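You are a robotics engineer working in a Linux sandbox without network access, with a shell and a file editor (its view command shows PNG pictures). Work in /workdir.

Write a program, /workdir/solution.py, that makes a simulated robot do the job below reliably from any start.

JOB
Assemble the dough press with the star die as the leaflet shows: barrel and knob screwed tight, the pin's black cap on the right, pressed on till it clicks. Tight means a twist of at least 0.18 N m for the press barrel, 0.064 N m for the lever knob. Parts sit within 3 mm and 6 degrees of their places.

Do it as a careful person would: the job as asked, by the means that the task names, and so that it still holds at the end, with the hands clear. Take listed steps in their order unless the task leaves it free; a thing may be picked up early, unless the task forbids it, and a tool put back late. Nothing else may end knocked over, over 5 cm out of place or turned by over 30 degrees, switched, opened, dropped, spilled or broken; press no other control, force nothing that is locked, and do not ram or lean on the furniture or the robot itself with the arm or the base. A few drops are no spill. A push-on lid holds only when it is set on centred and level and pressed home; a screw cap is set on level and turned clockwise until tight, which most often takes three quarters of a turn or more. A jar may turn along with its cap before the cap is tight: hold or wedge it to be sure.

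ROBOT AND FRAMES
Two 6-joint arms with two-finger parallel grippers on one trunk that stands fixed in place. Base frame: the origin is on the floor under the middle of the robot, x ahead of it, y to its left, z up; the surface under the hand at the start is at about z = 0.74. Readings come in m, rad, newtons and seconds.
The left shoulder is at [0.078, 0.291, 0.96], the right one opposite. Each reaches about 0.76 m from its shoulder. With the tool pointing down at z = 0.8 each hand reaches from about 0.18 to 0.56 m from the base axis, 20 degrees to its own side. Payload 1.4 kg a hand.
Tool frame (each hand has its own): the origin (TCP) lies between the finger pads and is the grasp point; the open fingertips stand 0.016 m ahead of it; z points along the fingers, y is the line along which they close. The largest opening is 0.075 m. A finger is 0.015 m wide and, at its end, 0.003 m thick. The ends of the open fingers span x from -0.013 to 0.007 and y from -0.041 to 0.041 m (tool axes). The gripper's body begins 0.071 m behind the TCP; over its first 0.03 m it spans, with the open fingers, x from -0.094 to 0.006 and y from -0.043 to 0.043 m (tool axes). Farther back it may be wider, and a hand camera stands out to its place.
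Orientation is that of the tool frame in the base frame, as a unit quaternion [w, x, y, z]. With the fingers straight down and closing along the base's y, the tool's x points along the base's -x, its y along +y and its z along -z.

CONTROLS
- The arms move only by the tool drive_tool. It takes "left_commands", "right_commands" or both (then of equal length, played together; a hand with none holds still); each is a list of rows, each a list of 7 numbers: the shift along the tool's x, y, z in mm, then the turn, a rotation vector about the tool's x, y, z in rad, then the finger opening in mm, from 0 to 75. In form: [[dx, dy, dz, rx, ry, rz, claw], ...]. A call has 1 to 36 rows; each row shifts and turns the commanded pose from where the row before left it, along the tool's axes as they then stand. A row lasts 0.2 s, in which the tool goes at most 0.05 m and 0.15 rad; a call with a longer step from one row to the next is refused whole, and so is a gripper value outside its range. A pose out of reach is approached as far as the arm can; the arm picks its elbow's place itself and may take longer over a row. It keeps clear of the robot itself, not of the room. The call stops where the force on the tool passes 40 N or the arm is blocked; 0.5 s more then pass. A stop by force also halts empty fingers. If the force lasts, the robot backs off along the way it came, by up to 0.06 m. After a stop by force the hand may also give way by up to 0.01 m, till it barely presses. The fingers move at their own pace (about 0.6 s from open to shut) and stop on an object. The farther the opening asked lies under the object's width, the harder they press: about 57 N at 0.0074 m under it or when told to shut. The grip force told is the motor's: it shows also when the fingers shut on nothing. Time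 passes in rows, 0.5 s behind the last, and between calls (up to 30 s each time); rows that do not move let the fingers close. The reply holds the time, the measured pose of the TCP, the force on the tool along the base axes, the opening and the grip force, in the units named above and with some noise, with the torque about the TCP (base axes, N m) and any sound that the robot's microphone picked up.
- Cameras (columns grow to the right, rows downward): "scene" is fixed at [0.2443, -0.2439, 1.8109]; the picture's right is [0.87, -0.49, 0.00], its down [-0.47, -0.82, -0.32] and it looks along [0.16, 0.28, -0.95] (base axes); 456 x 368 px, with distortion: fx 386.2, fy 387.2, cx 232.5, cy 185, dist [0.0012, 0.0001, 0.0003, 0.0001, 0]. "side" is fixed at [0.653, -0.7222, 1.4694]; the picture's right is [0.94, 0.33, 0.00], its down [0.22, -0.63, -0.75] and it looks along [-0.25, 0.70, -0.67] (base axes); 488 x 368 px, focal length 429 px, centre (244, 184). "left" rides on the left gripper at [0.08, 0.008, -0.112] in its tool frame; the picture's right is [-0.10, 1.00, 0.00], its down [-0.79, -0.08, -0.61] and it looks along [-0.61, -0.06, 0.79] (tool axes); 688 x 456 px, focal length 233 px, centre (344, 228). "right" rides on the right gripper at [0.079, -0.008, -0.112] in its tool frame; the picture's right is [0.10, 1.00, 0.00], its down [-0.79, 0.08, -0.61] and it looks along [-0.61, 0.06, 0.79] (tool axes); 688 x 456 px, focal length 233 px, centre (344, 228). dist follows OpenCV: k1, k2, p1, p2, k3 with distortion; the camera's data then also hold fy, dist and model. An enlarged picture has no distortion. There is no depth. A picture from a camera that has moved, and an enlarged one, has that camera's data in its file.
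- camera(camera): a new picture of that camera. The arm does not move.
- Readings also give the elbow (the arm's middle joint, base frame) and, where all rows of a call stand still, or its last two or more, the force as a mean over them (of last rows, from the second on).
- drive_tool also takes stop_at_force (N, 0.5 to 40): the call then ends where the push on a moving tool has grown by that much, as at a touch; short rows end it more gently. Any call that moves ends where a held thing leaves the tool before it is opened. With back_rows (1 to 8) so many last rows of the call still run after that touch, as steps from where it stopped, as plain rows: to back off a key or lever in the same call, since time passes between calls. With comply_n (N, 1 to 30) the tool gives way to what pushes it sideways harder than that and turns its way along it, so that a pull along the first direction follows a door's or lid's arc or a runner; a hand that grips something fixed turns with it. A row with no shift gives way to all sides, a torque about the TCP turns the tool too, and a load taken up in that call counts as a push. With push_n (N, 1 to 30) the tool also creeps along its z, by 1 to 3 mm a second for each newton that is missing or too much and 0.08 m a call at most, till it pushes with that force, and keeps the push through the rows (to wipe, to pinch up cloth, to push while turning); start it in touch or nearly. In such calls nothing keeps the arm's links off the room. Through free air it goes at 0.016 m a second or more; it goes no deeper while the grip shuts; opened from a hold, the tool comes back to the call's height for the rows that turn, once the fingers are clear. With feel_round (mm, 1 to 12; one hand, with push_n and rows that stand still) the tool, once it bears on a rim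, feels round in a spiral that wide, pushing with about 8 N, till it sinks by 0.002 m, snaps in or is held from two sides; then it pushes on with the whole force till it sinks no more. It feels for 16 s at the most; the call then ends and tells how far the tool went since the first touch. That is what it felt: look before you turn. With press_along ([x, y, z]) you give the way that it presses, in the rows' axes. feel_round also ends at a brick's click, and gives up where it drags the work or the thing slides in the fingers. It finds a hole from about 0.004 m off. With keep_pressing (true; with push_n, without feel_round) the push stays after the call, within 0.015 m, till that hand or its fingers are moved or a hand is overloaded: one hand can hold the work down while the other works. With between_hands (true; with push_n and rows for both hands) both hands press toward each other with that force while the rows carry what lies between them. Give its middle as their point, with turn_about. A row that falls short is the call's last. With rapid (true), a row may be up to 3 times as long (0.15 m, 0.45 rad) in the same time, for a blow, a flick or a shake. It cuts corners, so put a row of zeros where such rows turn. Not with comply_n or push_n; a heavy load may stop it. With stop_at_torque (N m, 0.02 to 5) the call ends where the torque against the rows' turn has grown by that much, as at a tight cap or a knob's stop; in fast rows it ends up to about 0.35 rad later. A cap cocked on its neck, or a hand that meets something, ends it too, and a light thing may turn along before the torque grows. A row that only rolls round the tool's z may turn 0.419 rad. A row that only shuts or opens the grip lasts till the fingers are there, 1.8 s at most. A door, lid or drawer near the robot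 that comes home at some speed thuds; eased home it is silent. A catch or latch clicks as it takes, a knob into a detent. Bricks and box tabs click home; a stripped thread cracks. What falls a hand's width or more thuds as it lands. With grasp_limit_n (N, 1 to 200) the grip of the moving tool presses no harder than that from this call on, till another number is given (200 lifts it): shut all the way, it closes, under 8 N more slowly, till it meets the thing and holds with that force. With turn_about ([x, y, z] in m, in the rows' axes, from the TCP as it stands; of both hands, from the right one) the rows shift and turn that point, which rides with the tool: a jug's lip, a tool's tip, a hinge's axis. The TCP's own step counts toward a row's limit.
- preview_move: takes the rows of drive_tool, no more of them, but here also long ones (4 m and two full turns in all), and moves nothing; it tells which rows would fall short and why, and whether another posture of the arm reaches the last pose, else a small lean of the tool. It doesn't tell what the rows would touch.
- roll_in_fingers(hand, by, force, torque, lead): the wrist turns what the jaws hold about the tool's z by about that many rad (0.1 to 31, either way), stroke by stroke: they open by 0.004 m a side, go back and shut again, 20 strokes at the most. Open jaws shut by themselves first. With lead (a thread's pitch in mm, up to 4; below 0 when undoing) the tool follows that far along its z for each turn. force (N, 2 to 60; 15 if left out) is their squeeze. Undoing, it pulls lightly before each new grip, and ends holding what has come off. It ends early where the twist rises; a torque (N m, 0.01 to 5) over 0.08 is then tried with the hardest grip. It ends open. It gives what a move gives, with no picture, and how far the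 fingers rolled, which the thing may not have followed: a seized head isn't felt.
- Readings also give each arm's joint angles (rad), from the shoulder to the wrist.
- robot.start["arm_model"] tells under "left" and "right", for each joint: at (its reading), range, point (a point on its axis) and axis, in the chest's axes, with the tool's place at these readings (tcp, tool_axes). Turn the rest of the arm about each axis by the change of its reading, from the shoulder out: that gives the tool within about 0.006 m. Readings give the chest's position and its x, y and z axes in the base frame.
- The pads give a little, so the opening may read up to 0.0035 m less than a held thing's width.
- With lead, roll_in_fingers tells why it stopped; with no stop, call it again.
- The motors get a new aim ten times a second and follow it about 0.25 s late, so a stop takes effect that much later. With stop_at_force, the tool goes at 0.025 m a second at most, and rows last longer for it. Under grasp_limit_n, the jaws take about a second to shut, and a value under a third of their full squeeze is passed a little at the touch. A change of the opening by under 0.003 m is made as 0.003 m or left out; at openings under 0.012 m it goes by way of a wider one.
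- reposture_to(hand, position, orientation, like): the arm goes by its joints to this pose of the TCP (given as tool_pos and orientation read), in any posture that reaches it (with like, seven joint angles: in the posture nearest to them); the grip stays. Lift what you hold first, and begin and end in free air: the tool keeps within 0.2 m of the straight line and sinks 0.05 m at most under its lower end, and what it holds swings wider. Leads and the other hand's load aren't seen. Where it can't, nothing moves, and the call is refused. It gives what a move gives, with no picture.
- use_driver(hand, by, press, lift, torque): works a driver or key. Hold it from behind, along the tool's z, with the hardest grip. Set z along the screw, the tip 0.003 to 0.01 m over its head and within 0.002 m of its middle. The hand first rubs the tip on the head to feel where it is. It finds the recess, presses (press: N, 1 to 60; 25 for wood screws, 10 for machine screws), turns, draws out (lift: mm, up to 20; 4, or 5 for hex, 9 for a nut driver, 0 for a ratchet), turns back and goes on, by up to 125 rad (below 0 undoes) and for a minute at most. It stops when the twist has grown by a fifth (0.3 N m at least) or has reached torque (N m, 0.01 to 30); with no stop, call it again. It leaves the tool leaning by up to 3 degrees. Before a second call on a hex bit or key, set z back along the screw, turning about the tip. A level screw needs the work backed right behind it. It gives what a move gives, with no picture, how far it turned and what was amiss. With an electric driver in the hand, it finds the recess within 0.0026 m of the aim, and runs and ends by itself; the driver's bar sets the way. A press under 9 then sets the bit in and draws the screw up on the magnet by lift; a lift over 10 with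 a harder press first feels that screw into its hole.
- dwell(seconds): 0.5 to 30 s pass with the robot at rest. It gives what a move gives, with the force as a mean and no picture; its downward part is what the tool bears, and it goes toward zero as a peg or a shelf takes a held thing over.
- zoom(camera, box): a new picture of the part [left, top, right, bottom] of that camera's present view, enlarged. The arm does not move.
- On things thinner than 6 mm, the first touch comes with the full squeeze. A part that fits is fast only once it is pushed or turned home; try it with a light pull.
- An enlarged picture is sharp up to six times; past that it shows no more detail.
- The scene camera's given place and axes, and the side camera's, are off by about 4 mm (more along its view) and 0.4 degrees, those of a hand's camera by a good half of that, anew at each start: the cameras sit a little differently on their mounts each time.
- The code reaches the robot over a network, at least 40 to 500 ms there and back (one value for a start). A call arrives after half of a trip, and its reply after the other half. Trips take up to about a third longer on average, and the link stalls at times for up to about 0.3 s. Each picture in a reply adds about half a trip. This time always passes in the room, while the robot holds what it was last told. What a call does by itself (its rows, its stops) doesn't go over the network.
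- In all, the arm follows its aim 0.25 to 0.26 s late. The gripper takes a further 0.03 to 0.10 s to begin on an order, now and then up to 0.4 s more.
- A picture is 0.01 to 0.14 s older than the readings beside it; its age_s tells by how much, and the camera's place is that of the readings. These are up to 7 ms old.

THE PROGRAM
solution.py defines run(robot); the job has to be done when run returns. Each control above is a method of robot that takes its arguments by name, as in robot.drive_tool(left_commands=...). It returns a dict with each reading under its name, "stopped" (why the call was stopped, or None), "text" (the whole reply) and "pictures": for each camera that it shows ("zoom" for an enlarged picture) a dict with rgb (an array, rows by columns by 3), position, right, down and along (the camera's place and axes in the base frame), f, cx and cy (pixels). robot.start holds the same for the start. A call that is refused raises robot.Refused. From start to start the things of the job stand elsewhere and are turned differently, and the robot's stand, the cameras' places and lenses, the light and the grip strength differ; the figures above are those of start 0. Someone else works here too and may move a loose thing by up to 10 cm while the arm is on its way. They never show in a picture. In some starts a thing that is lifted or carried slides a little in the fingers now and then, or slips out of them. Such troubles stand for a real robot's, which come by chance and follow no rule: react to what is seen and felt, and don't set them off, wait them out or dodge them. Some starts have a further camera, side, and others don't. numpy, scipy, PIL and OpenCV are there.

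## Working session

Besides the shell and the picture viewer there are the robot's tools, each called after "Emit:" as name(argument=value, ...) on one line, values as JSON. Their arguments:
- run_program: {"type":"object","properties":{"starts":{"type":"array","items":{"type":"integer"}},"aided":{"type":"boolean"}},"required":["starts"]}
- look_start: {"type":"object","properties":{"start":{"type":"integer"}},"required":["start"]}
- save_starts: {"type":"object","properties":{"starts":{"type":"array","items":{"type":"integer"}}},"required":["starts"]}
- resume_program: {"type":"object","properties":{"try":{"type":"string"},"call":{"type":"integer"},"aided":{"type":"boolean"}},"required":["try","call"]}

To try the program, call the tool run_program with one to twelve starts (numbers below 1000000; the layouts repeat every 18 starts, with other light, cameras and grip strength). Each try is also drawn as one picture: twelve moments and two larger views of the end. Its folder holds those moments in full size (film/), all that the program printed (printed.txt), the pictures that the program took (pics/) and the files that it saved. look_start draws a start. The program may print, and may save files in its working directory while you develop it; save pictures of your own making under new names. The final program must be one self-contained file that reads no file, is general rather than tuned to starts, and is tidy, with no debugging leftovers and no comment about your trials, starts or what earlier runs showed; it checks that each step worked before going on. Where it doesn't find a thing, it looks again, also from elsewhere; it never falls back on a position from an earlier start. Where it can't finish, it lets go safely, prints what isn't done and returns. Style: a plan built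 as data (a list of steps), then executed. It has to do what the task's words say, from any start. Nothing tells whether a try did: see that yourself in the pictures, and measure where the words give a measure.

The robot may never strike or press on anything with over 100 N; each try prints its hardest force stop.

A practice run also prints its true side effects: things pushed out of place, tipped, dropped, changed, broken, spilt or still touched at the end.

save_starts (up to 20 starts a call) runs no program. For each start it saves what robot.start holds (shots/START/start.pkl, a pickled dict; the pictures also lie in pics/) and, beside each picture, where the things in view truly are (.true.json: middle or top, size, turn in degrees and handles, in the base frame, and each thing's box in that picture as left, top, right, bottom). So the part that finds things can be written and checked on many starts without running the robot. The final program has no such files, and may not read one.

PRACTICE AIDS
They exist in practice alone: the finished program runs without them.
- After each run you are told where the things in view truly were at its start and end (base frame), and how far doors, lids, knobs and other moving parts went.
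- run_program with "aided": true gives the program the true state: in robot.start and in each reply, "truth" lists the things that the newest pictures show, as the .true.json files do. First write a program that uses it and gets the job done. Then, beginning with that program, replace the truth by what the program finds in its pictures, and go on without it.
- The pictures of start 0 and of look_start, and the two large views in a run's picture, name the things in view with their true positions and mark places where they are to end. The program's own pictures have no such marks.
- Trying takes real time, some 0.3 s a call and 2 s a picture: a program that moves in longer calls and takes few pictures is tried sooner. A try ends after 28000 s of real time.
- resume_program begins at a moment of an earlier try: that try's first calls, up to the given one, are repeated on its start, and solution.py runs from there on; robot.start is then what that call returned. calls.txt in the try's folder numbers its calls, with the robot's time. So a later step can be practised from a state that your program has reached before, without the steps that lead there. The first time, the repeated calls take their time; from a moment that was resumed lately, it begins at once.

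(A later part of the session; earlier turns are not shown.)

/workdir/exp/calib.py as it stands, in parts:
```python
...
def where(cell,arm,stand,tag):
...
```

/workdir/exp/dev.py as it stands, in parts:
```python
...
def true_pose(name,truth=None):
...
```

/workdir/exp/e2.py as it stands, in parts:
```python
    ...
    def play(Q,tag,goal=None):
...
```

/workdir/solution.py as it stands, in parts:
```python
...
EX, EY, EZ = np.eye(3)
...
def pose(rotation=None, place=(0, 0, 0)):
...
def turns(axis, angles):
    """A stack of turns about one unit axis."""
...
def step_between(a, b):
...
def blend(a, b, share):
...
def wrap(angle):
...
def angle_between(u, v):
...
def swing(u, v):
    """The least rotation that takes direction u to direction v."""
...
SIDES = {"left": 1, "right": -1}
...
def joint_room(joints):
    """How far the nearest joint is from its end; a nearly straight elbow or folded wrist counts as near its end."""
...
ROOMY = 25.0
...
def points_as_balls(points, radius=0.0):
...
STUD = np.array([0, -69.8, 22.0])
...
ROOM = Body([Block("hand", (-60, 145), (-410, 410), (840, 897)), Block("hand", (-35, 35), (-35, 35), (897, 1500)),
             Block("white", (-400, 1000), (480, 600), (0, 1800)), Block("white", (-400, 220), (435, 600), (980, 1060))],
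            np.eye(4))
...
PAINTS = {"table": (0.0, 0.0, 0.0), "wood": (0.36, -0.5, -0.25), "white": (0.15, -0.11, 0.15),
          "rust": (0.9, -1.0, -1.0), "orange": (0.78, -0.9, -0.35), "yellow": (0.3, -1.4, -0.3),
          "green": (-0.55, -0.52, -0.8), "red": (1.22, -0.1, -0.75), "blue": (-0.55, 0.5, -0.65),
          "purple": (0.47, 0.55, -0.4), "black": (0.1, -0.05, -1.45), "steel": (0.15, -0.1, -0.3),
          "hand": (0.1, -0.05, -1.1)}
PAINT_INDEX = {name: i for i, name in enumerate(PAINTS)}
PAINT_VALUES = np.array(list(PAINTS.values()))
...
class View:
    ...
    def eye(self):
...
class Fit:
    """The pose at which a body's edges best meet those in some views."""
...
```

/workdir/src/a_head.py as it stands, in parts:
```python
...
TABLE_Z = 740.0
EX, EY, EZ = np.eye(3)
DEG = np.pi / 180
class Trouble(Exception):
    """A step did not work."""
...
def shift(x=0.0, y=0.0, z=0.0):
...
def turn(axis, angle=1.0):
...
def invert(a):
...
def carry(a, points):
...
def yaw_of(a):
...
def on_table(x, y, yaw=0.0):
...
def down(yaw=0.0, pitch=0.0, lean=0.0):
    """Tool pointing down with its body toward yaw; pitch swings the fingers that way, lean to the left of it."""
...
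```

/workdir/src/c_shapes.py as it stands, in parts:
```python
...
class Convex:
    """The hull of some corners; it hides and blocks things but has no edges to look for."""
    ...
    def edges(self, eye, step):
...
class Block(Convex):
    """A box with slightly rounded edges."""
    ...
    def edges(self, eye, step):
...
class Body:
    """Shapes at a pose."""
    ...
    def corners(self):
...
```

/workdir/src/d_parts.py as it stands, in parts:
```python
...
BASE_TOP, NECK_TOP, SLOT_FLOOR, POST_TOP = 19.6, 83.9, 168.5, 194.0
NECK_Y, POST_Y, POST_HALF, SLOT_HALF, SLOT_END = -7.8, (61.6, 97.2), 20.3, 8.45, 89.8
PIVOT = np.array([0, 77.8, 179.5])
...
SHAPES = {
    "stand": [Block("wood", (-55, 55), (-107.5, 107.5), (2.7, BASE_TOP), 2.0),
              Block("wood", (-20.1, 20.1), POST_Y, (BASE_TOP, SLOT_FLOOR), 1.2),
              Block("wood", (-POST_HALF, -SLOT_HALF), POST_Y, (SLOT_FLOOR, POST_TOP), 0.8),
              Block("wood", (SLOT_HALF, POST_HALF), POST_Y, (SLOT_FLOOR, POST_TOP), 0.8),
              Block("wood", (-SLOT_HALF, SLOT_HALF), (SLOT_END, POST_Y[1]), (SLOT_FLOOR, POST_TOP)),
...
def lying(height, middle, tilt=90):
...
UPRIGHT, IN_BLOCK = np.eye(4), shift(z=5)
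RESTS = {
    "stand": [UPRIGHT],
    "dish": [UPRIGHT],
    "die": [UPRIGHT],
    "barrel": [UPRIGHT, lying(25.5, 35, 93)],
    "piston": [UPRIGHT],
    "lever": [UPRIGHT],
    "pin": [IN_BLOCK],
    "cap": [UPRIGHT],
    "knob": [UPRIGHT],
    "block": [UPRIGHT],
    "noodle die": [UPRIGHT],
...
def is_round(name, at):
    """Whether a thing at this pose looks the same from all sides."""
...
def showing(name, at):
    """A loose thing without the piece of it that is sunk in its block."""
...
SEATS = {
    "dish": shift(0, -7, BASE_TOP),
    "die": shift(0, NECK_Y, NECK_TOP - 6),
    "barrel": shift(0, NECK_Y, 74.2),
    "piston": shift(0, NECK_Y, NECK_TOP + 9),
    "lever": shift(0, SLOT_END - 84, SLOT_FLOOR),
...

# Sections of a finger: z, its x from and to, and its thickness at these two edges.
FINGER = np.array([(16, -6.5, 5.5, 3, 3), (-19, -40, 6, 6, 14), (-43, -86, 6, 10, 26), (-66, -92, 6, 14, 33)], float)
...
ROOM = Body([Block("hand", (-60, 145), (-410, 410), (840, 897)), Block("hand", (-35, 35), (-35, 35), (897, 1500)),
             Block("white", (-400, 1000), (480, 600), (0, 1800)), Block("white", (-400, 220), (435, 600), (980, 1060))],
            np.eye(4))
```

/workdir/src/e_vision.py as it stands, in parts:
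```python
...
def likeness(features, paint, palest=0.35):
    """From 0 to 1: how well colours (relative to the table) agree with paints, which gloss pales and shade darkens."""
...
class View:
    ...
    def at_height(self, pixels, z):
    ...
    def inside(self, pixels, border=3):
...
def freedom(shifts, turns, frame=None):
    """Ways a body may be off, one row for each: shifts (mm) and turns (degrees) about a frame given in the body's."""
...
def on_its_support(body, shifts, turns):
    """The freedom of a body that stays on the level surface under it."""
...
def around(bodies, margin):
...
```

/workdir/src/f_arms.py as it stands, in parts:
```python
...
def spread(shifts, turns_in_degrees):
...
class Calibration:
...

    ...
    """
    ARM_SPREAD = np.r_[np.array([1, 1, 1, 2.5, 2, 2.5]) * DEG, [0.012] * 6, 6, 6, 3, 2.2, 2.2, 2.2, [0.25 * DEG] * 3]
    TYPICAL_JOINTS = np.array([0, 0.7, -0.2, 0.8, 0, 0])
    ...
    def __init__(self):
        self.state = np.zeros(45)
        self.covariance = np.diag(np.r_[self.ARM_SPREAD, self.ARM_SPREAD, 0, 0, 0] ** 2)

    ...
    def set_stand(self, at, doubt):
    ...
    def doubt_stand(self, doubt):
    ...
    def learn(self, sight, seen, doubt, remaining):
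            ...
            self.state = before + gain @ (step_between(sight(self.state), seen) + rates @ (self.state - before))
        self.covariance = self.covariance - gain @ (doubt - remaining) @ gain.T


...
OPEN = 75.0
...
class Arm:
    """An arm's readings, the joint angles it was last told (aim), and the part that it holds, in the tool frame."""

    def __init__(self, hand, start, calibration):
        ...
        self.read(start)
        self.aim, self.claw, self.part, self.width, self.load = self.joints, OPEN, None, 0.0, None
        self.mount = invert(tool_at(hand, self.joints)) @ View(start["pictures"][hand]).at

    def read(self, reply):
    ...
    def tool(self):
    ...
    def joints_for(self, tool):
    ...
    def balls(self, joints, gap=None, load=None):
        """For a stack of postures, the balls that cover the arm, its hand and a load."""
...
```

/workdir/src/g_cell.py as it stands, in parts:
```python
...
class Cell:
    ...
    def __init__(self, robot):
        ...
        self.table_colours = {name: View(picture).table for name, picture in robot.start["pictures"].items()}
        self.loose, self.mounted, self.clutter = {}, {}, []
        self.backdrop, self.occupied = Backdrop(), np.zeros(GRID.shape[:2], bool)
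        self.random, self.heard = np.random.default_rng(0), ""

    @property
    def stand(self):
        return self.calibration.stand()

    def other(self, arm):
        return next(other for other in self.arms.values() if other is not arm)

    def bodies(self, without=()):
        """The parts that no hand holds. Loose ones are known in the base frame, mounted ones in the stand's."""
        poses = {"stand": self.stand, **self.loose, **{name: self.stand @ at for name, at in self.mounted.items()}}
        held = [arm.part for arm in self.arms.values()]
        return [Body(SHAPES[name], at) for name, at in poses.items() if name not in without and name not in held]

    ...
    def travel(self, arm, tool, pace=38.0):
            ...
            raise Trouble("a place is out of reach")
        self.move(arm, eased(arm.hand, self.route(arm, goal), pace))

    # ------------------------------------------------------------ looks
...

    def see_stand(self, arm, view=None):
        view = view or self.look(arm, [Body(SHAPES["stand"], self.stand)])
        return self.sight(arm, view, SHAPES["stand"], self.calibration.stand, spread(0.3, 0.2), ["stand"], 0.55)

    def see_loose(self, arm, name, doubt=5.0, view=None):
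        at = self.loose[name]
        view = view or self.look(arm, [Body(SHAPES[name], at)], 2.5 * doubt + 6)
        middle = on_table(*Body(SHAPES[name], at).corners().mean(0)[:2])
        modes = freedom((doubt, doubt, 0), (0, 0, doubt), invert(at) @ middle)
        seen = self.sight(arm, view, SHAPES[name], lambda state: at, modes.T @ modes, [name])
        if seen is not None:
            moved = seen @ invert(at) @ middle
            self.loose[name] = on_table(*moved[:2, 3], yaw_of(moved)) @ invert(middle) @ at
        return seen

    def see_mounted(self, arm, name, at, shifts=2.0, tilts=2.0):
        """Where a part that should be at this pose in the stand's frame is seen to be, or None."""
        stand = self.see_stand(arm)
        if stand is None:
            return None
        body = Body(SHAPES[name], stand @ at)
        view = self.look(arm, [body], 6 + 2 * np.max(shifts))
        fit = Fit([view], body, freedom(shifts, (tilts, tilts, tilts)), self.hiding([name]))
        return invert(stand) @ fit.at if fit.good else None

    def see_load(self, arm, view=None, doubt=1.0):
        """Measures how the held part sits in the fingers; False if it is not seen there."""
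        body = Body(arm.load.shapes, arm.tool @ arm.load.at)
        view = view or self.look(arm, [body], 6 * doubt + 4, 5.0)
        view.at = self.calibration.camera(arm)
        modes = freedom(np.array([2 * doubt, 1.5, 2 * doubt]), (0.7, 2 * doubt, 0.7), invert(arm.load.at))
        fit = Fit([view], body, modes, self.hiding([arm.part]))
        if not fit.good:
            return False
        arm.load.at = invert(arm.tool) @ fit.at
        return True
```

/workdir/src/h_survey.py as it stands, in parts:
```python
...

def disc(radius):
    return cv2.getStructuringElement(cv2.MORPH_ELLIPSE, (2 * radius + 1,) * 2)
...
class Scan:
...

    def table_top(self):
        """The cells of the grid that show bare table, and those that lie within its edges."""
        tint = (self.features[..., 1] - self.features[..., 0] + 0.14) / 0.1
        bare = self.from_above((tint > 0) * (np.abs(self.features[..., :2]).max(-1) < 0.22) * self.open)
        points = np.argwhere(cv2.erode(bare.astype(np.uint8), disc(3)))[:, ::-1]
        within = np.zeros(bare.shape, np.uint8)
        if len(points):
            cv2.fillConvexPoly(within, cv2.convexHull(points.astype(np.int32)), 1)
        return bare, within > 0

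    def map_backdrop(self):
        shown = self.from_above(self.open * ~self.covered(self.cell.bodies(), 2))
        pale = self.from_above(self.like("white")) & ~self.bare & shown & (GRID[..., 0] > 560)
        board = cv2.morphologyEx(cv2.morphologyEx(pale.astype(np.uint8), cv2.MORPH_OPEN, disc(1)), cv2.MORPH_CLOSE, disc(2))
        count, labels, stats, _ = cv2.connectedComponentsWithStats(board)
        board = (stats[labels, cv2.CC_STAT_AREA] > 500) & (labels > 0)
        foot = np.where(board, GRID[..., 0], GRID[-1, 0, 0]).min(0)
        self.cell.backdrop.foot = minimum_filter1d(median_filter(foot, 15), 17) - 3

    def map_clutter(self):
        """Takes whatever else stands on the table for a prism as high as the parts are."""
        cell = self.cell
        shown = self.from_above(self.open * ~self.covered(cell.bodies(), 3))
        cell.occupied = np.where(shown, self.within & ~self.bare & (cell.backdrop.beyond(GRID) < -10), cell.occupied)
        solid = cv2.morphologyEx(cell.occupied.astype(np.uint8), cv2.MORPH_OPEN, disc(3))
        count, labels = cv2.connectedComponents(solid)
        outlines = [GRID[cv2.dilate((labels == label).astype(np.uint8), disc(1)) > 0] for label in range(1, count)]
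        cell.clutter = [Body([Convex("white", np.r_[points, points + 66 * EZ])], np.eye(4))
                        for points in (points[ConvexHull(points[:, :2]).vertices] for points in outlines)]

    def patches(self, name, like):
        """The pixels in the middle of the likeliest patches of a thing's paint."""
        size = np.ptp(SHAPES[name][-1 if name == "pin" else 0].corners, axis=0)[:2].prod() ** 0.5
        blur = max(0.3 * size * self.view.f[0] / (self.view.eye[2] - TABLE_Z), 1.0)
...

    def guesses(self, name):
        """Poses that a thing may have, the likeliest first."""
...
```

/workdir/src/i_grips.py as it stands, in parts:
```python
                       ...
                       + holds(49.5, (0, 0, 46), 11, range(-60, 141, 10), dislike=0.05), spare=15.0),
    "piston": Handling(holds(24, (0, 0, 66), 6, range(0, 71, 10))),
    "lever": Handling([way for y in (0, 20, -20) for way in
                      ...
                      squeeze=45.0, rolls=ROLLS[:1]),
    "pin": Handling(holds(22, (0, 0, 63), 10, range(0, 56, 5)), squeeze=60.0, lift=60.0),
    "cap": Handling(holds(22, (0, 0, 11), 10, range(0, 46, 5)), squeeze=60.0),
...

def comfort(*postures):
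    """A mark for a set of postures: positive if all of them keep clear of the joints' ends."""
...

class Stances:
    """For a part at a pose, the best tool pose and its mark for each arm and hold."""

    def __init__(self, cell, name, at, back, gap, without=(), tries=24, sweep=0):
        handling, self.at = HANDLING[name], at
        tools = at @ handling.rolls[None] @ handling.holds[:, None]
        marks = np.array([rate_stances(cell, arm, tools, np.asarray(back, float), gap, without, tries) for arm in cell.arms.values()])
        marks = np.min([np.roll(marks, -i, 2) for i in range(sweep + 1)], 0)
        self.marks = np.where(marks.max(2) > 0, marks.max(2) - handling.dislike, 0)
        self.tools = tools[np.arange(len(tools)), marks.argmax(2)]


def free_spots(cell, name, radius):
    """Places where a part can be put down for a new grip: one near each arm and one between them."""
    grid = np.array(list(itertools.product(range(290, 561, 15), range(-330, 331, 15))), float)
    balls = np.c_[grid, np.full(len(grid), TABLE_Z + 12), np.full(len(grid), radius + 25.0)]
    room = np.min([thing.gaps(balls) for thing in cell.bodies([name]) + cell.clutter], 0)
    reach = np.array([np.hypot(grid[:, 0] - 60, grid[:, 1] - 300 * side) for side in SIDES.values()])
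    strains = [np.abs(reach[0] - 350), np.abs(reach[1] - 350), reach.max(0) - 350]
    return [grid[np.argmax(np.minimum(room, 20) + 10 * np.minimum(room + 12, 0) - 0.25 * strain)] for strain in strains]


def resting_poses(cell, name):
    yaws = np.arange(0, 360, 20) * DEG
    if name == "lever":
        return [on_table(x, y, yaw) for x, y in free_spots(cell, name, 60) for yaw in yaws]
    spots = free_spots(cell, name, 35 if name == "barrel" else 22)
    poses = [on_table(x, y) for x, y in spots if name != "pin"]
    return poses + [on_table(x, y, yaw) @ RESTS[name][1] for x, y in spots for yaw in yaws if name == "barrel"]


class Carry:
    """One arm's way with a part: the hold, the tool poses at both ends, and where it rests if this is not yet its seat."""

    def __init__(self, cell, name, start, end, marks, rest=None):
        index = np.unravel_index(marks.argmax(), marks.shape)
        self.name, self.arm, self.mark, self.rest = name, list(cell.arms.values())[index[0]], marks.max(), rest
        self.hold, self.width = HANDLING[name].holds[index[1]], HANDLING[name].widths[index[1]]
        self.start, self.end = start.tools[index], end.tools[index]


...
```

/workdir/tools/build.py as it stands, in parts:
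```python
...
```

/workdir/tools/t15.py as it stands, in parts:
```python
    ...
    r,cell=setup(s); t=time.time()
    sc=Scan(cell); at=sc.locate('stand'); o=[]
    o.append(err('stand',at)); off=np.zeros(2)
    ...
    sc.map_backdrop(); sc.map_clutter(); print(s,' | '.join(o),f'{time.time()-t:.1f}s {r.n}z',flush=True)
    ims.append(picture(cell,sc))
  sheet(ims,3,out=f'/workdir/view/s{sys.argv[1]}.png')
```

```bash
cd /workdir; cp -r src /tmp/src_old; python3 - <<'E'
def edit(p,*pairs):
    s=open(p).read()
    for a,b in pairs:
        assert s.count(a)==1,(p,a,s.count(a))
        s=s.replace(a,b)
    open(p,'w').write(s)
edit('src/d_parts.py',
('''Block("white", (-400, 1000), (480, 600), (0, 1800)), Block("white", (-400, 220), (435, 600), (980, 1060))],''',
 '''Block("white", (-400, 1000), (468, 600), (0, 1800)), Block("white", (-400, 200), (395, 600), (995, 1050))],'''),
('''    "dish": [UPRIGHT],
    "die": [UPRIGHT],
    "barrel": [UPRIGHT, lying(25.5, 35, 93)],
    "piston": [UPRIGHT],
    "lever": [UPRIGHT],
    "pin": [IN_BLOCK],
''','''    "dish": [UPRIGHT],
    "die": [UPRIGHT],
    "barrel": [UPRIGHT, lying(25.5, 35, 93)],
    "piston": [UPRIGHT, lying(17.4, 37)],
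    "lever": [UPRIGHT],
    "pin": [IN_BLOCK, lying(8.3, 35, 82.6)],
'''),
('''# Sections of a finger''','''# How far each part may be off its seat once it is in: shifts (mm) and turns (degrees) in its own frame.
PLAY = {"dish": ((2, 4, 0.3), (0.5, 0.5, 0)), "die": ((0.7, 0.7, 2), (2, 2, 0)), "barrel": ((0.7, 0.7, 2), (1.5, 1.5, 0)),
        "piston": ((0.7, 0.7, 4), (1, 1, 0)), "lever": ((0.5, 2.5, 0.4), (0.7, 0.5, 2)), "pin": ((0.5, 0.5, 3), (1, 1, 0)),
        "cap": ((0.5, 0.5, 3), (1, 1, 0)), "knob": ((0.6, 0.6, 2), (1, 1, 0))}

# Sections of a finger'''))
edit('src/f_arms.py',
('''        self.aim, self.claw, self.part, self.width, self.load = self.joints, OPEN, None, 0.0, None
''','''        self.aim, self.claw, self.opening, self.exit = self.joints, OPEN, OPEN, None
        self.part, self.hold, self.load = None, None, None
'''),
('''"""An arm's readings, the joint angles it was last told (aim), and the part that it holds, in the tool frame."""''',
'''"""An arm's readings and the joint angles it was last told (aim).

    It may carry a part, by one of that part's holds; load is its body in the tool frame.
    To get free of the work, it spreads its fingers to opening and goes straight to exit.
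    """'''),
('[0.012] * 6, 6, 6, 3,','[0.012] * 6, 7, 7, 3,'))
s=open('src/g_cell.py').read()
a=s.index('    def see_stand'); 
s=s[:a]+'''    def see_stand(self, arm, view=None):
        """The stand's pose as a hand's camera sees it."""
        for doubt in (0, 4):
            self.calibration.doubt_stand(doubt)
            view = view or self.look(arm, [Body(SHAPES["stand"], self.stand)], 12 + 3 * doubt)
            seen = self.sight(arm, view, SHAPES["stand"], self.calibration.stand, spread(0.3, 0.2), ["stand"], 0.55)
            if seen is not None:
                return seen
            view = None
        self.lost_stand = True
        raise Trouble("the stand is not where it was")

    def see_loose(self, arm, name, doubt=5.0):
        at = self.loose[name]
        body = showing(name, at)
        view = self.look(arm, [body], 2.5 * doubt + 6)
        middle = on_table(*body.corners().mean(0)[:2])
        modes = freedom((doubt, doubt, 0), (0, 0, doubt), invert(at) @ middle)
        seen = self.sight(arm, view, body.shapes, lambda state: at, modes.T @ modes, [name])
        if seen is None:
            del self.loose[name]
            raise Trouble(f"the {name} is not where it was")
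        moved = seen @ invert(at) @ middle
        self.loose[name] = on_table(*moved[:2, 3], yaw_of(moved)) @ invert(middle) @ at
        return seen

    def see_mounted(self, arm, name, stand, view=None, looser=0.0):
        """Measures how a part sits on the stand, as just seen by this hand; False if it is not seen there."""
        body, (shifts, tilts) = Body(SHAPES[name], stand @ self.mounted[name]), PLAY[name]
        view = view or self.look(arm, [body], 10 + 3 * looser)
        hinge = invert(SEATS[name]) @ shift(*PIVOT) if name == "lever" else None
        fit = Fit([view], body, freedom(np.add(shifts, looser), np.add(tilts, 1.5 * looser), hinge), self.hiding([name]))
        if fit.good:
            self.mounted[name] = invert(stand) @ fit.at
        return fit.good

    def see_load(self, arm):
        """Measures how the held part sits in the fingers; False if it is not seen there."""
        body, best = Body(arm.load.shapes, arm.tool @ arm.load.at), None
        for doubt in (1.0, 3.0):
            view = self.look(arm, [body], 6 * doubt + 4, 5.0)
            modes = freedom(np.array([2 * doubt, 1.5, 2 * doubt]), (0.7, 2 * doubt, 0.7), invert(arm.load.at))
            fit = Fit([view], body, modes, self.hiding([arm.part]))
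            best = fit if fit.good and (best is None or fit.support > best.support + 0.05) else best
            if best and best.support > 0.6 and np.abs(best.amounts).max() < 2:
                break
        if best:
            arm.load.at = invert(arm.tool) @ best.at
        return best is not None
'''
open('src/g_cell.py','w').write(s)
edit('src/g_cell.py',
('''        self.loose, self.mounted, self.clutter = {}, {}, []
        self.backdrop, self.occupied = Backdrop(), np.zeros(GRID.shape[:2], bool)
        self.random, self.heard = np.random.default_rng(0), ""
''','''        self.loose, self.mounted, self.lost_stand = {}, {}, True
        self.backdrop, self.clutter, self.reserved, self.inland = Backdrop(), [], [], np.zeros(GRID.shape[:2])
        self.random, self.troubles, self.heard = np.random.default_rng(0), 0, ""
'''),
('''    def bodies(self''','''    def holder(self, name):
        return next((arm for arm in self.arms.values() if arm.part == name), None)

    def knows(self, name):
        if name == "stand":
            return not self.lost_stand
        return name in self.loose or name in self.mounted or self.holder(name) is not None

    def bodies(self'''),
('''        held = [arm.part for arm in self.arms.values()]
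        return [Body(SHAPES[name], at) for name, at in poses.items() if name not in without and name not in held]''',
'''        return [Body(SHAPES[name], at) for name, at in poses.items() if name not in without and not self.holder(name)]'''),
('''        self.move(arm, eased(arm.hand, self.route(arm, goal), pace))
''','''        arm.exit = None
        self.move(arm, eased(arm.hand, self.route(arm, goal), pace))
'''))
s=open('src/h_survey.py').read()
s=s[:s.index('    def table_top')]+'''    def table_top(self):
        """The cells of the grid that show bare table, and those that lie within its edges."""
        red, blue, light = np.moveaxis(self.features, -1, 0)
        bare = self.from_above((blue - red > -0.14) & (np.maximum(np.abs(red), np.abs(blue)) < 0.22) & (light > -0.7) & (self.open > 0))
        count, labels, stats, _ = cv2.connectedComponentsWithStats(cv2.erode(bare.astype(np.uint8), disc(3)))
        points = np.argwhere((labels > 0) & (stats[labels, cv2.CC_STAT_AREA] > 300))[:, ::-1]
        within = np.zeros(bare.shape, np.uint8)
        if len(points):
            cv2.fillConvexPoly(within, cv2.convexHull(points.astype(np.int32)), 1)
        return bare, cv2.dilate(within, disc(2)) > 0

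    def map_backdrop(self):
        shown = self.from_above(self.open * ~self.covered(self.cell.bodies(), 2))
        pale = self.from_above(self.like("white")) & ~self.bare & shown & (GRID[..., 0] > 560)
        board = cv2.morphologyEx(cv2.morphologyEx(pale.astype(np.uint8), cv2.MORPH_OPEN, disc(1)), cv2.MORPH_CLOSE, disc(2))
        count, labels, stats, _ = cv2.connectedComponentsWithStats(board)
        board = (stats[labels, cv2.CC_STAT_AREA] > 500) & (labels > 0)
        foot = np.where(board, GRID[..., 0], GRID[-1, 0, 0]).min(0)
        self.cell.backdrop.foot = minimum_filter1d(median_filter(foot, 15), 17) - 3

    def map_clutter(self):
        """Takes whatever else stands on the table for a prism as high as the parts are."""
        cell = self.cell
        shown = self.from_above(self.open * ~self.covered(cell.bodies(), 3))
        occupied = shown & self.within & ~self.bare & (cell.backdrop.beyond(GRID) < -10)
        count, labels = cv2.connectedComponents(cv2.morphologyEx(occupied.astype(np.uint8), cv2.MORPH_OPEN, disc(3)))
        outlines = [GRID[cv2.dilate((labels == label).astype(np.uint8), disc(1)) > 0] for label in range(1, count)]
        cell.clutter = [Body([Convex("white", np.r_[points, points + 66 * EZ])], np.eye(4))
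                        for points in (points[ConvexHull(points[:, :2]).vertices] for points in outlines)]
        edged = np.pad(self.within.astype(np.uint8), 1)
        cell.inland = np.maximum(cell.inland, 5 * cv2.distanceTransform(edged, cv2.DIST_L2, 5)[1:-1, 1:-1])

'''+s[s.index('    def patches'):]
s=s[:s.index('    def guesses')]+'''    def support(self, pixel, height):
        """The pose of the spot, on the table or on the stand's base, under a point that is seen at some height."""
        x, y, _ = place = self.view.at_height(pixel, TABLE_Z + BASE_TOP + height)
        if self.cell.knows("stand") and (np.abs(carry(invert(self.cell.stand), place)[:2]) < BASE_HALF).all():
            return on_table(x, y) @ shift(z=BASE_TOP)
        return on_table(*self.view.at_height(pixel, TABLE_Z + height)[:2])

    def guesses(self, name):
        """Poses that a thing may have, the likeliest first."""
        cell, paint = self.cell, telltale(name).paint
        others = cell.bodies([name] + ([] if cell.knows("stand") else ["stand", *cell.mounted]))
        alike = [other for other, value in PAINTS.items() if likeness(np.array(value), PAINT_VALUES[PAINT_INDEX[paint]]) > 0.2]
        like = self.like(paint) * self.open * ~self.covered(others, 1, alike)
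        places = self.view.at_height(np.stack(np.meshgrid(*map(np.arange, self.view.size)), -1), TABLE_Z + 15)
        like *= on_grid((self.within | (cell.inland > 0)).astype(np.float32), places) * (cell.backdrop.beyond(places) < 5)
        pixels, found = self.patches(name, like), []
        if name == "block" and "pin" in cell.loose:
            pixels = np.r_[pixels, [self.view.pixels(carry(cell.loose["pin"], (0, 0, 17)))]]
        for pixel, rest in itertools.product(pixels, RESTS[name]):
            middle = carry(rest, telltale(name).corners.mean(0))
            spot = self.support(pixel, middle[2])
            yaws = [0] if is_round(name, rest) else np.arange(0, 90 if name == "block" else 360, 15) * DEG
            tried = [self.match(showing(name, spot @ turn(EZ, yaw) @ shift(*-middle[:2]) @ rest), paint, like, others) for yaw in yaws]
            merits = np.array([merit for merit, _ in tried])
            found += [tried[i] for i in np.flatnonzero(merits == maximum_filter1d(merits, 7, mode="wrap"))]
        least = max([0.2] + [0.6 * merit for merit, _ in found])
        return [at for merit, at in sorted(found, key=lambda pair: -pair[0])[:10] if merit > least]

    def locate(self, name):
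        """The pose of a thing, made out in enlarged views of its likeliest places, or None."""
        cell, best, view = self.cell, None, None
        riders = cell.mounted if name == "stand" else {}
        for at in self.guesses(name):
            body = showing(name, at)
            if view is None or not view.inside(view.pixels(body.corners())).all():
                view = cell.look(self.arm, [body], 30) if self.arm else cell.picture("scene", self.view, around([body], 30), 5.0)
            others = cell.hiding([name, *riders]) + [Body(SHAPES[rider], at @ seat) for rider, seat in riders.items()]
            fit = Fit([view], body, on_its_support(body, 4.0, 6.0), others)
            if name == "pin" and len(body.shapes) > 1 and best is not None and fit.support < 0.6:
                continue
            if fit.good and fit.merit > 0.42 and (best is None or fit.merit > best.merit):
                best = fit
        return best and best.at

    def is_gone(self, name):
        body = showing(name, self.cell.loose[name])
        if not self.view.inside(self.view.pixels(body.corners().mean(0))) or not self.open[self.covered([body], 0)].all():
            return False
        cover, shown = self.view.cover(body, self.cell.bodies([name]))
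        return shown > 0.6 and cover < 0.2

    def update(self):
        """Seeks whatever is unknown or has left its place."""
        cell = self.cell
        for name in [name for name in cell.loose if self.is_gone(name)]:
            del cell.loose[name]
        for name in RESTS:
            at = None if cell.knows(name) or (cell.lost_stand and name != "stand") else self.locate(name)
            if at is not None and name == "stand":
                cell.calibration.set_stand(at, 5.0 if self.arm or cell.calibration.learned else 1.0)
                cell.lost_stand = False
            elif at is not None:
                cell.loose[name] = at


def tuck(cell, arm):
    """Folds an arm out of the scene camera's sight of the table."""
    side = SIDES[arm.hand]
    goal = shift(112, 180 * side, 1010) @ down(-66 * DEG * side)
    if np.linalg.norm(arm.tool[:3, 3] - goal[:3, 3]) > 30:
        cell.travel(arm, goal)


def viewpoints(cell, arm, target, distances=(110, 150, 200)):
    """Free tool poses from which a hand's camera sees a place, and their postures."""
    heading = np.arctan2(target[1] - 300 * SIDES[arm.hand], target[0] - 60)
    tools = np.array([shift(*target) @ down(heading + yaw * DEG, pitch * DEG, lean * DEG) @ shift(20, 0, -distance)
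                      for yaw, pitch, lean, distance in itertools.product(range(-45, 46, 15), range(0, 51, 10), (-20, 0, 20), distances)])
    joints = arm.joints_for(tools)
    tools = tools[(joint_room(joints) > 0.15) & (np.abs(np.nan_to_num(joints[:, 5])) < 1.3)]
    if len(tools):
        tools = tools[np.minimum(*cell.clearance(arm, arm.joints_for(tools), alone=True)) > 24]
    return tools, arm.joints_for(tools)


LOOKOUTS = [(380, 60), (400, 260), (560, 130)]


def survey(cell, wanted):
    """Finds everything with the scene camera; the hands' cameras go on to seek those wanted things that it misses."""
    empty = [arm for arm in cell.arms.values() if not arm.part]
    for arm in empty:
        tuck(cell, arm)
    scan = Scan(cell)
    if not cell.inland.any():
        scan.map_backdrop()
    scan.update()
    if len(empty) == 2 and cell.knows("stand"):
        scan.map_backdrop()
        scan.map_clutter()
    for (x, y), arm in itertools.product(LOOKOUTS, empty):
        if all(map(cell.knows, wanted)):
            return
        tools, joints = viewpoints(cell, arm, (x, y * SIDES[arm.hand], TABLE_Z + 90), (170, 220))
        high = tools[:, 2, 3] > TABLE_Z + POST_TOP + 40
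        if high.any():
            cell.travel(arm, tools[high][np.argmax(joint_room(joints[high]) + cell.random.normal(0, 0.1, high.sum()))])
            Scan(cell, arm).update()
            tuck(cell, arm)
    missing = [name for name in wanted if not cell.knows(name)]
    if missing:
        raise Trouble("not found: " + ", ".join(missing))
'''
s=s.replace('''def disc(radius):''','''def on_grid(values, places):
    """The values of the grid's cells at some places, or 0 beyond it."""
    cells = ((places[..., :2] - GRID[0, 0, :2])[..., ::-1] / 5).astype(np.float32)
    found = cv2.remap(values.astype(np.float32), cells.reshape(len(cells), -1, 2), None, cv2.INTER_LINEAR)
    return found.reshape(places.shape[:-1])


def telltale(name):
    """The shape by whose paint a thing is sought."""
    return SHAPES[name][-1 if name == "pin" else 0]


def disc(radius):''')
s=s.replace('''np.ptp(SHAPES[name][-1 if name == "pin" else 0].corners''','np.ptp(telltale(name).corners')
s=s.replace('''            if name == "pin" and len(body.shapes) > 1 and best is not None and fit.support < 0.6:
                continue
''','')
open('src/h_survey.py','w').write(s)
edit('src/f_arms.py',("        self.state = np.zeros(45)\n","        self.state, self.learned = np.zeros(45), False\n"),
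("        self.covariance = self.covariance - gain @ (doubt - remaining) @ gain.T\n","        self.covariance, self.learned = self.covariance - gain @ (doubt - remaining) @ gain.T, True\n"))
edit('src/d_parts.py',('NECK_Y, POST_Y,','BASE_HALF = np.array([55, 107.5])\nNECK_Y, POST_Y,'),
('''    "stand": [UPRIGHT],
    "dish"''','''    "stand": [UPRIGHT],
    "pin": [IN_BLOCK, lying(8.3, 35, 82.6)],
    "block": [UPRIGHT],
    "dish"'''),('''    "pin": [IN_BLOCK, lying(8.3, 35, 82.6)],
    "cap": [UPRIGHT],
    "knob": [UPRIGHT],
    "block": [UPRIGHT],
''','''    "cap": [UPRIGHT],
    "knob": [UPRIGHT],
'''))
E
python3 - <<'E'
p='/workdir/tools/t15.py'; s=open(p).read()
a=s.index("    sc=Scan(cell); at="); b=s.index("    ims.append(picture")
s=s[:a]+'''    sc=Scan(cell); sc.map_backdrop(); sc.update(); sc.map_backdrop(); sc.map_clutter(); o=[err('stand',cell.stand)]
    off=cell.stand[:2,3]-true_pose('stand')[:2,3] if TRUTH else np.zeros(2)
    o+=[err(n,cell.loose.get(n),off)+('L' if n in cell.loose and abs(cell.loose[n][2,2])<.9 else '') for n in RESTS if n!='stand']
    print(s,' | '.join(o),f'{time.time()-t:.1f}s {r.n}z',[n for n in cell.loose if sc.is_gone(n)],flush=True)
    pickle.dump(dict(stand=cell.stand,loose=cell.loose,foot=cell.backdrop.foot,inland=cell.inland,clutter=[c.shapes[0].corners for c in cell.clutter]),open(f'/workdir/view/lay{s%18}.pkl','wb'))
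'''+s[b:]
open(p,'w').write(s)
E
cd tools; (python3 t15.py 18 19 20 21 22 23 24 25 26 > /tmp/o1 2>&1 & python3 t15.py 27 28 29 30 31 32 33 34 35 > /tmp/o2 2>&1; wait); cat /tmp/o1 /tmp/o2
```

```text
18 stand -3,-4 | pin 1,-1 | block 1,-2 | dish -0,-1 | die 3,1 | barrel 1,3L | piston 1,3 | lever 2,-4 | cap 3,2 | knob 2,2 | noodle die ok 2.9s 20z []
19 stand -2,-3 | pin 1,1 | block 1,0 | dish 0,1 | die 0,0 | barrel -0,0L | piston 0,1 | lever 1,1 | cap -0,1 | knob 0,0 | noodle die ok 3.2s 15z []
20 stand -5,-8 | pin 1,-1 | block 0,-1 | dish 3,-2 | die 4,-1 | barrel 1,1L | piston 2,2 | lever 1,-2 | cap 2,1 | knob 3,1 | noodle die ok 2.6s 15z []
21 stand -1,3 | pin 2,2 | block 1,1 | dish 2,2 | die 1,2 | barrel -1,0L | piston -2,1 | lever 2,0 | cap -1,1 | knob -1,1 | noodle die ok 3.3s 18z []
22 stand ok | pin ok | block ok | dish ok | die ok | barrel okL | piston ok | lever ok | cap ok | knob ok | noodle die ok 4.0s 25z []
23 stand -1,-11 | pin -0,1 | block -0,1 | dish -1,0 | die -1,-2 | barrel 0,-1L | piston -1,1 | lever 0,0 | cap -1,-1 | knob -1,0 | noodle die ok 3.3s 19z []
24 stand -1,-4 | pin 2,1 | block 1,1 | dish 3,2 | die 1,1 | barrel -0,1L | piston -0,2 | lever 2,-0 | cap -1,2 | knob -1,1 | noodle die ok 2.7s 14z []
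25 stand -8,-1 | pin 1,-1 | block 1,-1 | dish 1,-0 | die -1,0 | barrel -1,-1 | piston -1,-0 | lever 2,-1 | cap -1,-0 | knob -0,1 | noodle die ok 3.8s 23z []
26 stand 5,-3 | pin 1,1 | block 1,0 | dish 1,1 | die 0,0 | barrel -0,0L | piston -1,-0 | lever 1,-0 | cap -0,-1 | knob -0,-1 | noodle die ok 3.4s 18z []
27 stand -4,-1 | pin -0,1 | block -0,0 | dish -0,1 | die -1,-0 | barrel 1,-1L | piston -1,-0 | lever 1,0 | cap 0,-1 | knob 0,-0 | noodle die ok 3.3s 21z []
28 stand 1,-4 | pin -0,1 | block -0,1 | dish -2,1 | die -2,-1 | barrel -0,-2L | piston -1,-2 | lever -2,2 | cap -3,-2 | knob -2,0 | noodle die ok 3.2s 17z []
29 stand -1,11 | pin 0,3 | block 0,2 | dish -0,3 | die -2,-1 | barrel 1,-0L | piston 0,-2 | lever -0,4 | cap -0,-1 | knob -0,-1 | noodle die ok 3.9s 13z []
30 stand 2,5 | pin 1,1 | block ok | dish 1,1 | die 1,-0 | barrel 1,0L | piston 1,0 | lever 1,1 | cap 0,-1 | knob -0,-1 | noodle die ok 3.2s 21z []
31 stand ok | pin ok | block ok | dish ok | die ok | barrel okL | piston ok | lever ok | cap ok | knob ok | noodle die ok 3.0s 20z []
32 stand ok | pin ok | block ok | dish ok | die ok | barrel okL | piston ok | lever ok | cap ok | knob ok | noodle die ok 3.5s 28z []
33 stand -9,1 | pin -1,0 | block -1,-0 | dish 0,-1 | die 1,0 | barrel 0,1L | piston 2,1 | lever -0,-2 | cap 1,1 | knob -0,1 | noodle die ok 3.0s 18z []
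34 stand 3,5 | pin 1,0 | block 1,0 | dish 0,0 | die -0,1 | barrel 0,1L | piston 0,0 | lever 1,0 | cap -0,1 | knob 0,1 | noodle die ok 2.9s 17z []
35 stand -2,4 | pin -0,2 | block -0,1 | dish -0,2 | die -0,-1 | barrel 1,-1L | piston 0,-1 | lever 0,2 | cap -0,-0 | knob -0,-1 | noodle die ok 3.2s 19z []
```

View /workdir/view/s27.png

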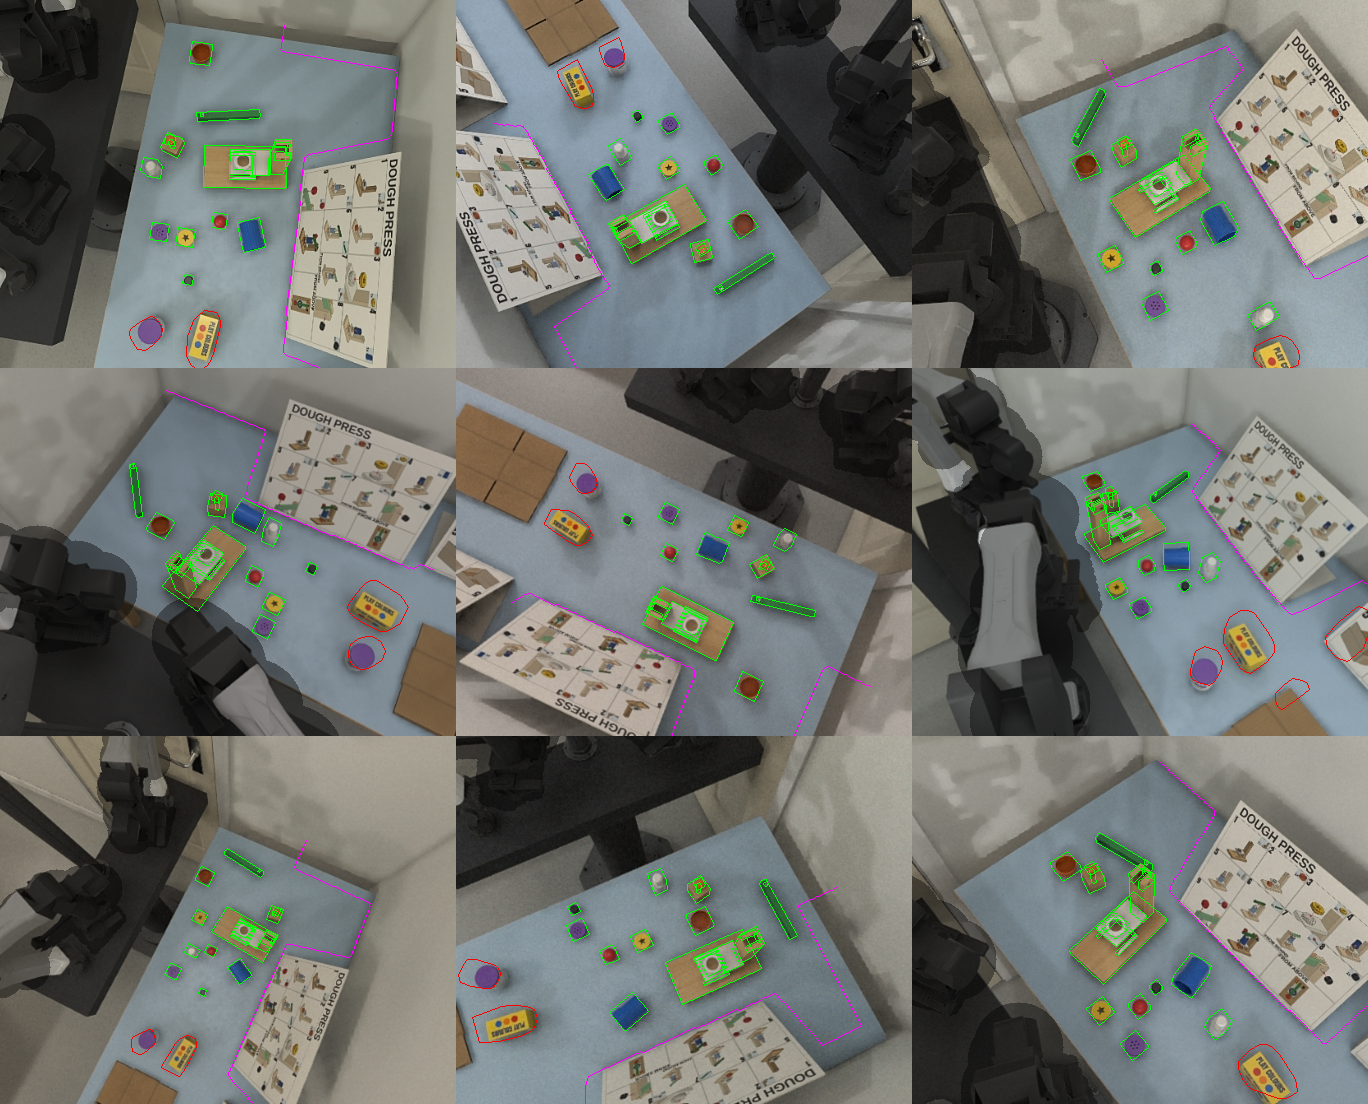

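```bash
cd /workdir; python3 - <<'E'
def edit(p,*pairs):
    s=open(p).read()
    for a,b in pairs:
        assert s.count(a)==1,(p,a,s.count(a))
        s=s.replace(a,b)
    open(p,'w').write(s)
edit('src/h_survey.py',("shown & (GRID[..., 0] > 560)","shown & (GRID[..., 0] > 560) & (GRID[..., 1] < 300)"),
("(labels == label).astype(np.uint8), disc(1))","(labels == label).astype(np.uint8), disc(2))"))
s=open('src/i_grips.py').read()
s=s[:s.index('class Stances')]+'''class Stances:
    """For a part at a pose, the best tool pose and its mark for each arm and hold.

    The tool must also be able to turn the part clockwise by sweep steps. After troubles, the marks vary by chance.
    """

    def __init__(self, cell, name, at, back, gap, without=(), tries=24, sweep=0, hand=None):
        handling, self.at = HANDLING[name], at
        tools = at @ handling.rolls[None] @ handling.holds[:, None]
        marks = np.array([rate_stances(cell, arm, tools, np.asarray(back, float), gap, without, tries)
                          if hand in (None, arm.hand) else np.zeros(tools.shape[:2]) for arm in cell.arms.values()])
        marks = np.min([np.roll(marks, -i, 2) for i in range(sweep + 1)], 0)
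        marks *= 1 - 0.05 * min(cell.troubles, 4) * cell.random.random(marks.shape)
        self.marks = np.where(marks.max(2) > 0, marks.max(2) - handling.dislike, 0)
        self.tools = tools[np.arange(len(tools)), marks.argmax(2)]

    def best(self, cell, purpose):
        """The best arm, and its tool pose in the part's frame."""
        if self.marks.max() <= 0:
            raise Trouble(f"no way to {purpose}")
        index = np.unravel_index(self.marks.argmax(), self.marks.shape)
        return list(cell.arms.values())[index[0]], invert(self.at) @ self.tools[index]


def in_the_way(cell, name):
    """What a part that is put down has to keep clear of, the way of the dish into the stand included."""
    lane = Body([Block("white", (-45, 45), (-170, -100), (0, 60))], cell.stand)
    return cell.bodies([name]) + cell.clutter + cell.reserved + [cell.backdrop, ROOM] + [lane] * ("dish" not in cell.mounted)


def free_spots(cell, name, radius):
    """Places where a part can be put down for a new grip: one near each arm and one between them."""
    grid = np.array(list(itertools.product(range(290, 561, 15), range(-330, 331, 15), [TABLE_Z + 12])), float)
    room = np.min([thing.gaps(points_as_balls(grid, radius + 25.0)) for thing in in_the_way(cell, name)], 0)
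    room = np.minimum(room, on_grid(cell.inland, grid) - radius - 40)
    reach = np.array([np.hypot(grid[:, 0] - 60, grid[:, 1] - 300 * side) for side in SIDES.values()])
    strains = [np.abs(reach[0] - 350), np.abs(reach[1] - 350), reach.max(0) - 350]
    return [grid[np.argmax(np.minimum(room, 20) + 10 * np.minimum(room + 12, 0) - 0.25 * strain), :2] for strain in strains]


def resting_places(cell, name):
    """The stances at poses in which a part can be put down."""
    radius = {"lever": 60, "barrel": 35, "pin": 35, "piston": 30}.get(name, 22)
    poses = [on_table(x, y, yaw) @ rest for x, y in free_spots(cell, name, radius) for rest in PUT_DOWN_AS[name]
             for yaw in ([0] if is_round(name, rest) else np.arange(0, 360, 20) * DEG)]
    things = in_the_way(cell, name)
    return [Stances(cell, name, at, HOVER * EZ, HANDLING[name].wide, [name], tries=2)
            for at in poses if min(thing.gaps(Body(SHAPES[name], at).balls()).min() for thing in things) > 10]


class Carry:
    """One arm's way with a part: the hold, the tool poses at both ends, and where it rests if this is not yet its seat."""

    def __init__(self, cell, name, start, end, marks, rest=None):
        index = np.unravel_index(marks.argmax(), marks.shape)
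        self.name, self.arm, self.hold, self.mark = name, list(cell.arms.values())[index[0]], index[1], marks.max()
        self.start, self.end, self.rest = start and start.tools[index], end.tools[index], rest


def plan_carry(cell, name, seat=None):
    """The next carry that brings a part to the stances at its seat, by way of up to two rests; with no seat, to any rest."""
    handling, holder = HANDLING[name], cell.holder(name)
    if holder:
        start, first = None, np.outer([arm is holder for arm in cell.arms.values()], np.arange(len(handling.holds)) == holder.hold)
    else:
        start = Stances(cell, name, cell.loose[name], handling.lift * EZ, handling.wide)
        first = start.marks
    carries, onward = [], np.ones(first.shape)
    if seat:
        onward = seat.marks * handling.proper
        carries.append(Carry(cell, name, start, seat, np.minimum(first, onward) * (0.1 if holder and is_askew(holder) else 1)))
        if carries[0].mark > 0.4:
            return carries[0]
    rests = resting_places(cell, name)
    for _ in range(2 if seat else 1):
        through = [np.minimum(rest.marks, np.minimum(rest.marks, onward).max()) * 0.75 for rest in rests]
        carries += [Carry(cell, name, start, rest, np.minimum(first, marks), rest.at) for rest, marks in zip(rests, through)]
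        onward = np.max(through + [onward], 0)
    best = max(carries, key=lambda c: c.mark, default=None)
    if best is None or best.mark <= 0:
        raise Trouble(f"no way to take the {name}")
    return best


def is_askew(arm):
    """Whether a held part has slid far from its hold."""
    hold = HANDLING[arm.part].holds[arm.hold]
    grip = invert(arm.load.at)
    if arm.part == "lever":
        return np.linalg.norm(step_between(hold, grip) * [1, 1, 1, 30, 30, 30]) > 10
    return abs(grip[2, 3] - hold[2, 3]) > 7 or angle_between(grip[2, :3], hold[2, :3]) > 18 * DEG
'''
s=s.replace('''def comfort(''','''PUT_DOWN_AS = {name: [UPRIGHT] for name in SEATS} | {"barrel": RESTS["barrel"], "pin": RESTS["pin"][1:]}


def comfort(''')
s=s.replace('''holds(24, (0, 0, 66), 6, range(0, 71, 10))''','''holds(24, (0, 0, 66), 6, range(0, 101, 10))''')
s=s.replace('''holds(22, (0, 0, 63), 10, range(0, 56, 5))''','''holds(22, (0, 0, 63), 10, [*range(0, 56, 5), 65, 75, 85])''')
open('src/i_grips.py','w').write(s)
E
cat > src/j_handle.py <<'E'


# ---------------------------------------------------------------- taking parts and putting them down

def park(cell, arm):
    goal = shift(225, 335 * SIDES[arm.hand], 1010) @ down(0, 5 * DEG)
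    if np.linalg.norm(arm.tool[:3, 3] - goal[:3, 3]) > 30:
        cell.travel(arm, goal)


def approach(cell, arm, tool):
    """Travels to a pose near the work, to which the hand will also withdraw; an idle arm makes way."""
    other = cell.other(arm)
    ahead = arm.balls(np.linspace(arm.joints, arm.joints_for(tool), 8), load=arm.load).reshape(-1, 4)
    if not other.engaged and other.gaps(ahead + [0, 0, 0, 15]).min() < ROOMY:
        park(cell, other)
    cell.travel(arm, tool)
    arm.exit = tool[:3, 3]


def withdraw(cell, arm):
    """Gets a hand free of the work; the fingers open unless they carry a part."""
    if not arm.part and arm.claw != arm.opening:
        cell.set_claw(arm, arm.opening)
    place, arm.exit = arm.exit, None
    if place is not None:
        cell.move(arm, arm.line(pose(arm.tool[:3, :3], place), 12))


def let_go(cell, arm, opening):
    cell.relax(arm)
    arm.part, arm.load, arm.opening = None, None, opening
    withdraw(cell, arm)


def holds_width(arm, width):
    return abs(arm.gap - width + 1) < 4.5


def close_on(cell, arm, name, relative, see, squeeze=None):
    """Leads the open fingers onto a thing and shuts them; see tells its pose, which is checked again at the last."""
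    handling, at = HANDLING[name], see()
    for _ in range(3):
        cell.settle(arm, at @ relative)
        at = see()
        if np.linalg.norm((at @ relative - arm.tool)[:3, 3]) < 3:
            break
    arm.opening = arm.claw
    cell.set_claw(arm, 0.0, grasp_limit_n=squeeze or handling.squeeze)
    if not holds_width(arm, handling.widths).any():
        raise Trouble(f"the fingers missed the {name}")
    return at


def take_on(arm, name, hold, at):
    """Notes that the fingers have shut on a thing that was at this pose, and drawn it to their middle."""
    held = invert(arm.tool) @ at
    arm.part, arm.hold = name, hold
    arm.load = Body(SHAPES[name], shift(y=-(held @ HANDLING[name].holds[hold])[1, 3]) @ held)


def check_load(cell, arm):
    if not holds_width(arm, HANDLING[arm.part].widths[arm.hold]) or not cell.see_load(arm):
        raise Trouble(f"the {arm.part} is not seen in the fingers")


def pick(cell, carry):
    arm, name, handling = carry.arm, carry.name, HANDLING[carry.name]
    relative = invert(cell.loose[name]) @ carry.start

    def see():
        cell.see_loose(arm, name)
        return cell.loose[name]

    arm.claw = arm.opening = handling.wide
    approach(cell, arm, shift(z=handling.lift) @ carry.start)
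    at = close_on(cell, arm, name, relative, see)
    take_on(arm, name, carry.hold, at)
    arm.load.at = shift(y=-carry_middle(arm)) @ arm.load.at
    del cell.loose[name]
    arm.exit = None
    cell.move(arm, arm.line(shift(z=handling.lift) @ arm.tool, 5 if name == "pin" else 12))
    check_load(cell, arm)


def upright_on(at, target):
    """A round part's pose moved onto a target with the least turning."""
    return pose(swing(at[:3, 2], target[:3, 2])[:3, :3] @ at[:3, :3], target[:3, 3])


def tool_for(arm, target):
    """The tool pose that brings the held part to a pose."""
    if arm.part != "lever":
        target = upright_on(arm.tool @ arm.load.at, target)
    return target @ invert(arm.load.at)


def put_down(cell, carry):
    arm, name = carry.arm, carry.name
    approach(cell, arm, shift(z=HOVER) @ carry.end)
    cell.see_load(arm)
    cell.settle(arm, tool_for(arm, shift(z=4) @ carry.rest), within=2)
    cell.glide(arm, tool_for(arm, shift(z=-1.5) @ carry.rest), 2, free=False)
    cell.loose[name] = carry.rest
    let_go(cell, arm, HANDLING[name].wide)
    cell.see_loose(arm, name)


def find(cell, name):
    """Makes sure that a part's place is known, and notes what else has been moved."""
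    if not cell.holder(name):
        Scan(cell).update()
    if not cell.knows(name) or not cell.knows("stand"):
        survey(cell, ["stand", name])


def set_aside(cell, name):
    find(cell, name)
    carry = plan_carry(cell, name)
    if not cell.holder(name):
        pick(cell, carry)
    put_down(cell, carry)


def fetch(cell, name, seat, back, **options):
    """Brings a part to where it stands back from its seat (both in the stand's frame); returns the arm that has it."""
    for _ in range(4):
        find(cell, name)
        way = cell.stand[:3, :3] @ back
        carry = plan_carry(cell, name, Stances(cell, name, cell.stand @ seat, way, HANDLING[name].slack, [name], **options))
        if not cell.holder(name):
            pick(cell, carry)
        if carry.rest is not None:
            put_down(cell, carry)
        elif not is_askew(carry.arm) or cell.troubles > 2:
            approach(cell, carry.arm, shift(*way) @ carry.end)
            return carry.arm
    raise Trouble(f"the {name} could not be fetched")


def align(cell, arm, seat):
    """Brings the held part to a pose in the stand's frame by sight; returns the stand's pose as this hand sees it."""
    for _ in range(4):
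        stand = cell.see_stand(arm)
        check_load(cell, arm)
        goal = tool_for(arm, stand @ seat)
        if np.linalg.norm(carry(arm.tool - goal, arm.tip)) < 4:
            break
        cell.settle(arm, goal, 2.0, arm.tip)
    return stand
E
python3 - <<'E'
p='/workdir/src/j_handle.py'; s=open(p).read()
a=s.index('def take_on'); b=s.index('def check_load')
s=s[:a]+'''def take_on(arm, name, hold, at, relative):
    """Notes that the fingers, meant to be at a pose relative to a thing, have shut on it and drawn it to their middle."""
    held = invert(arm.tool) @ at
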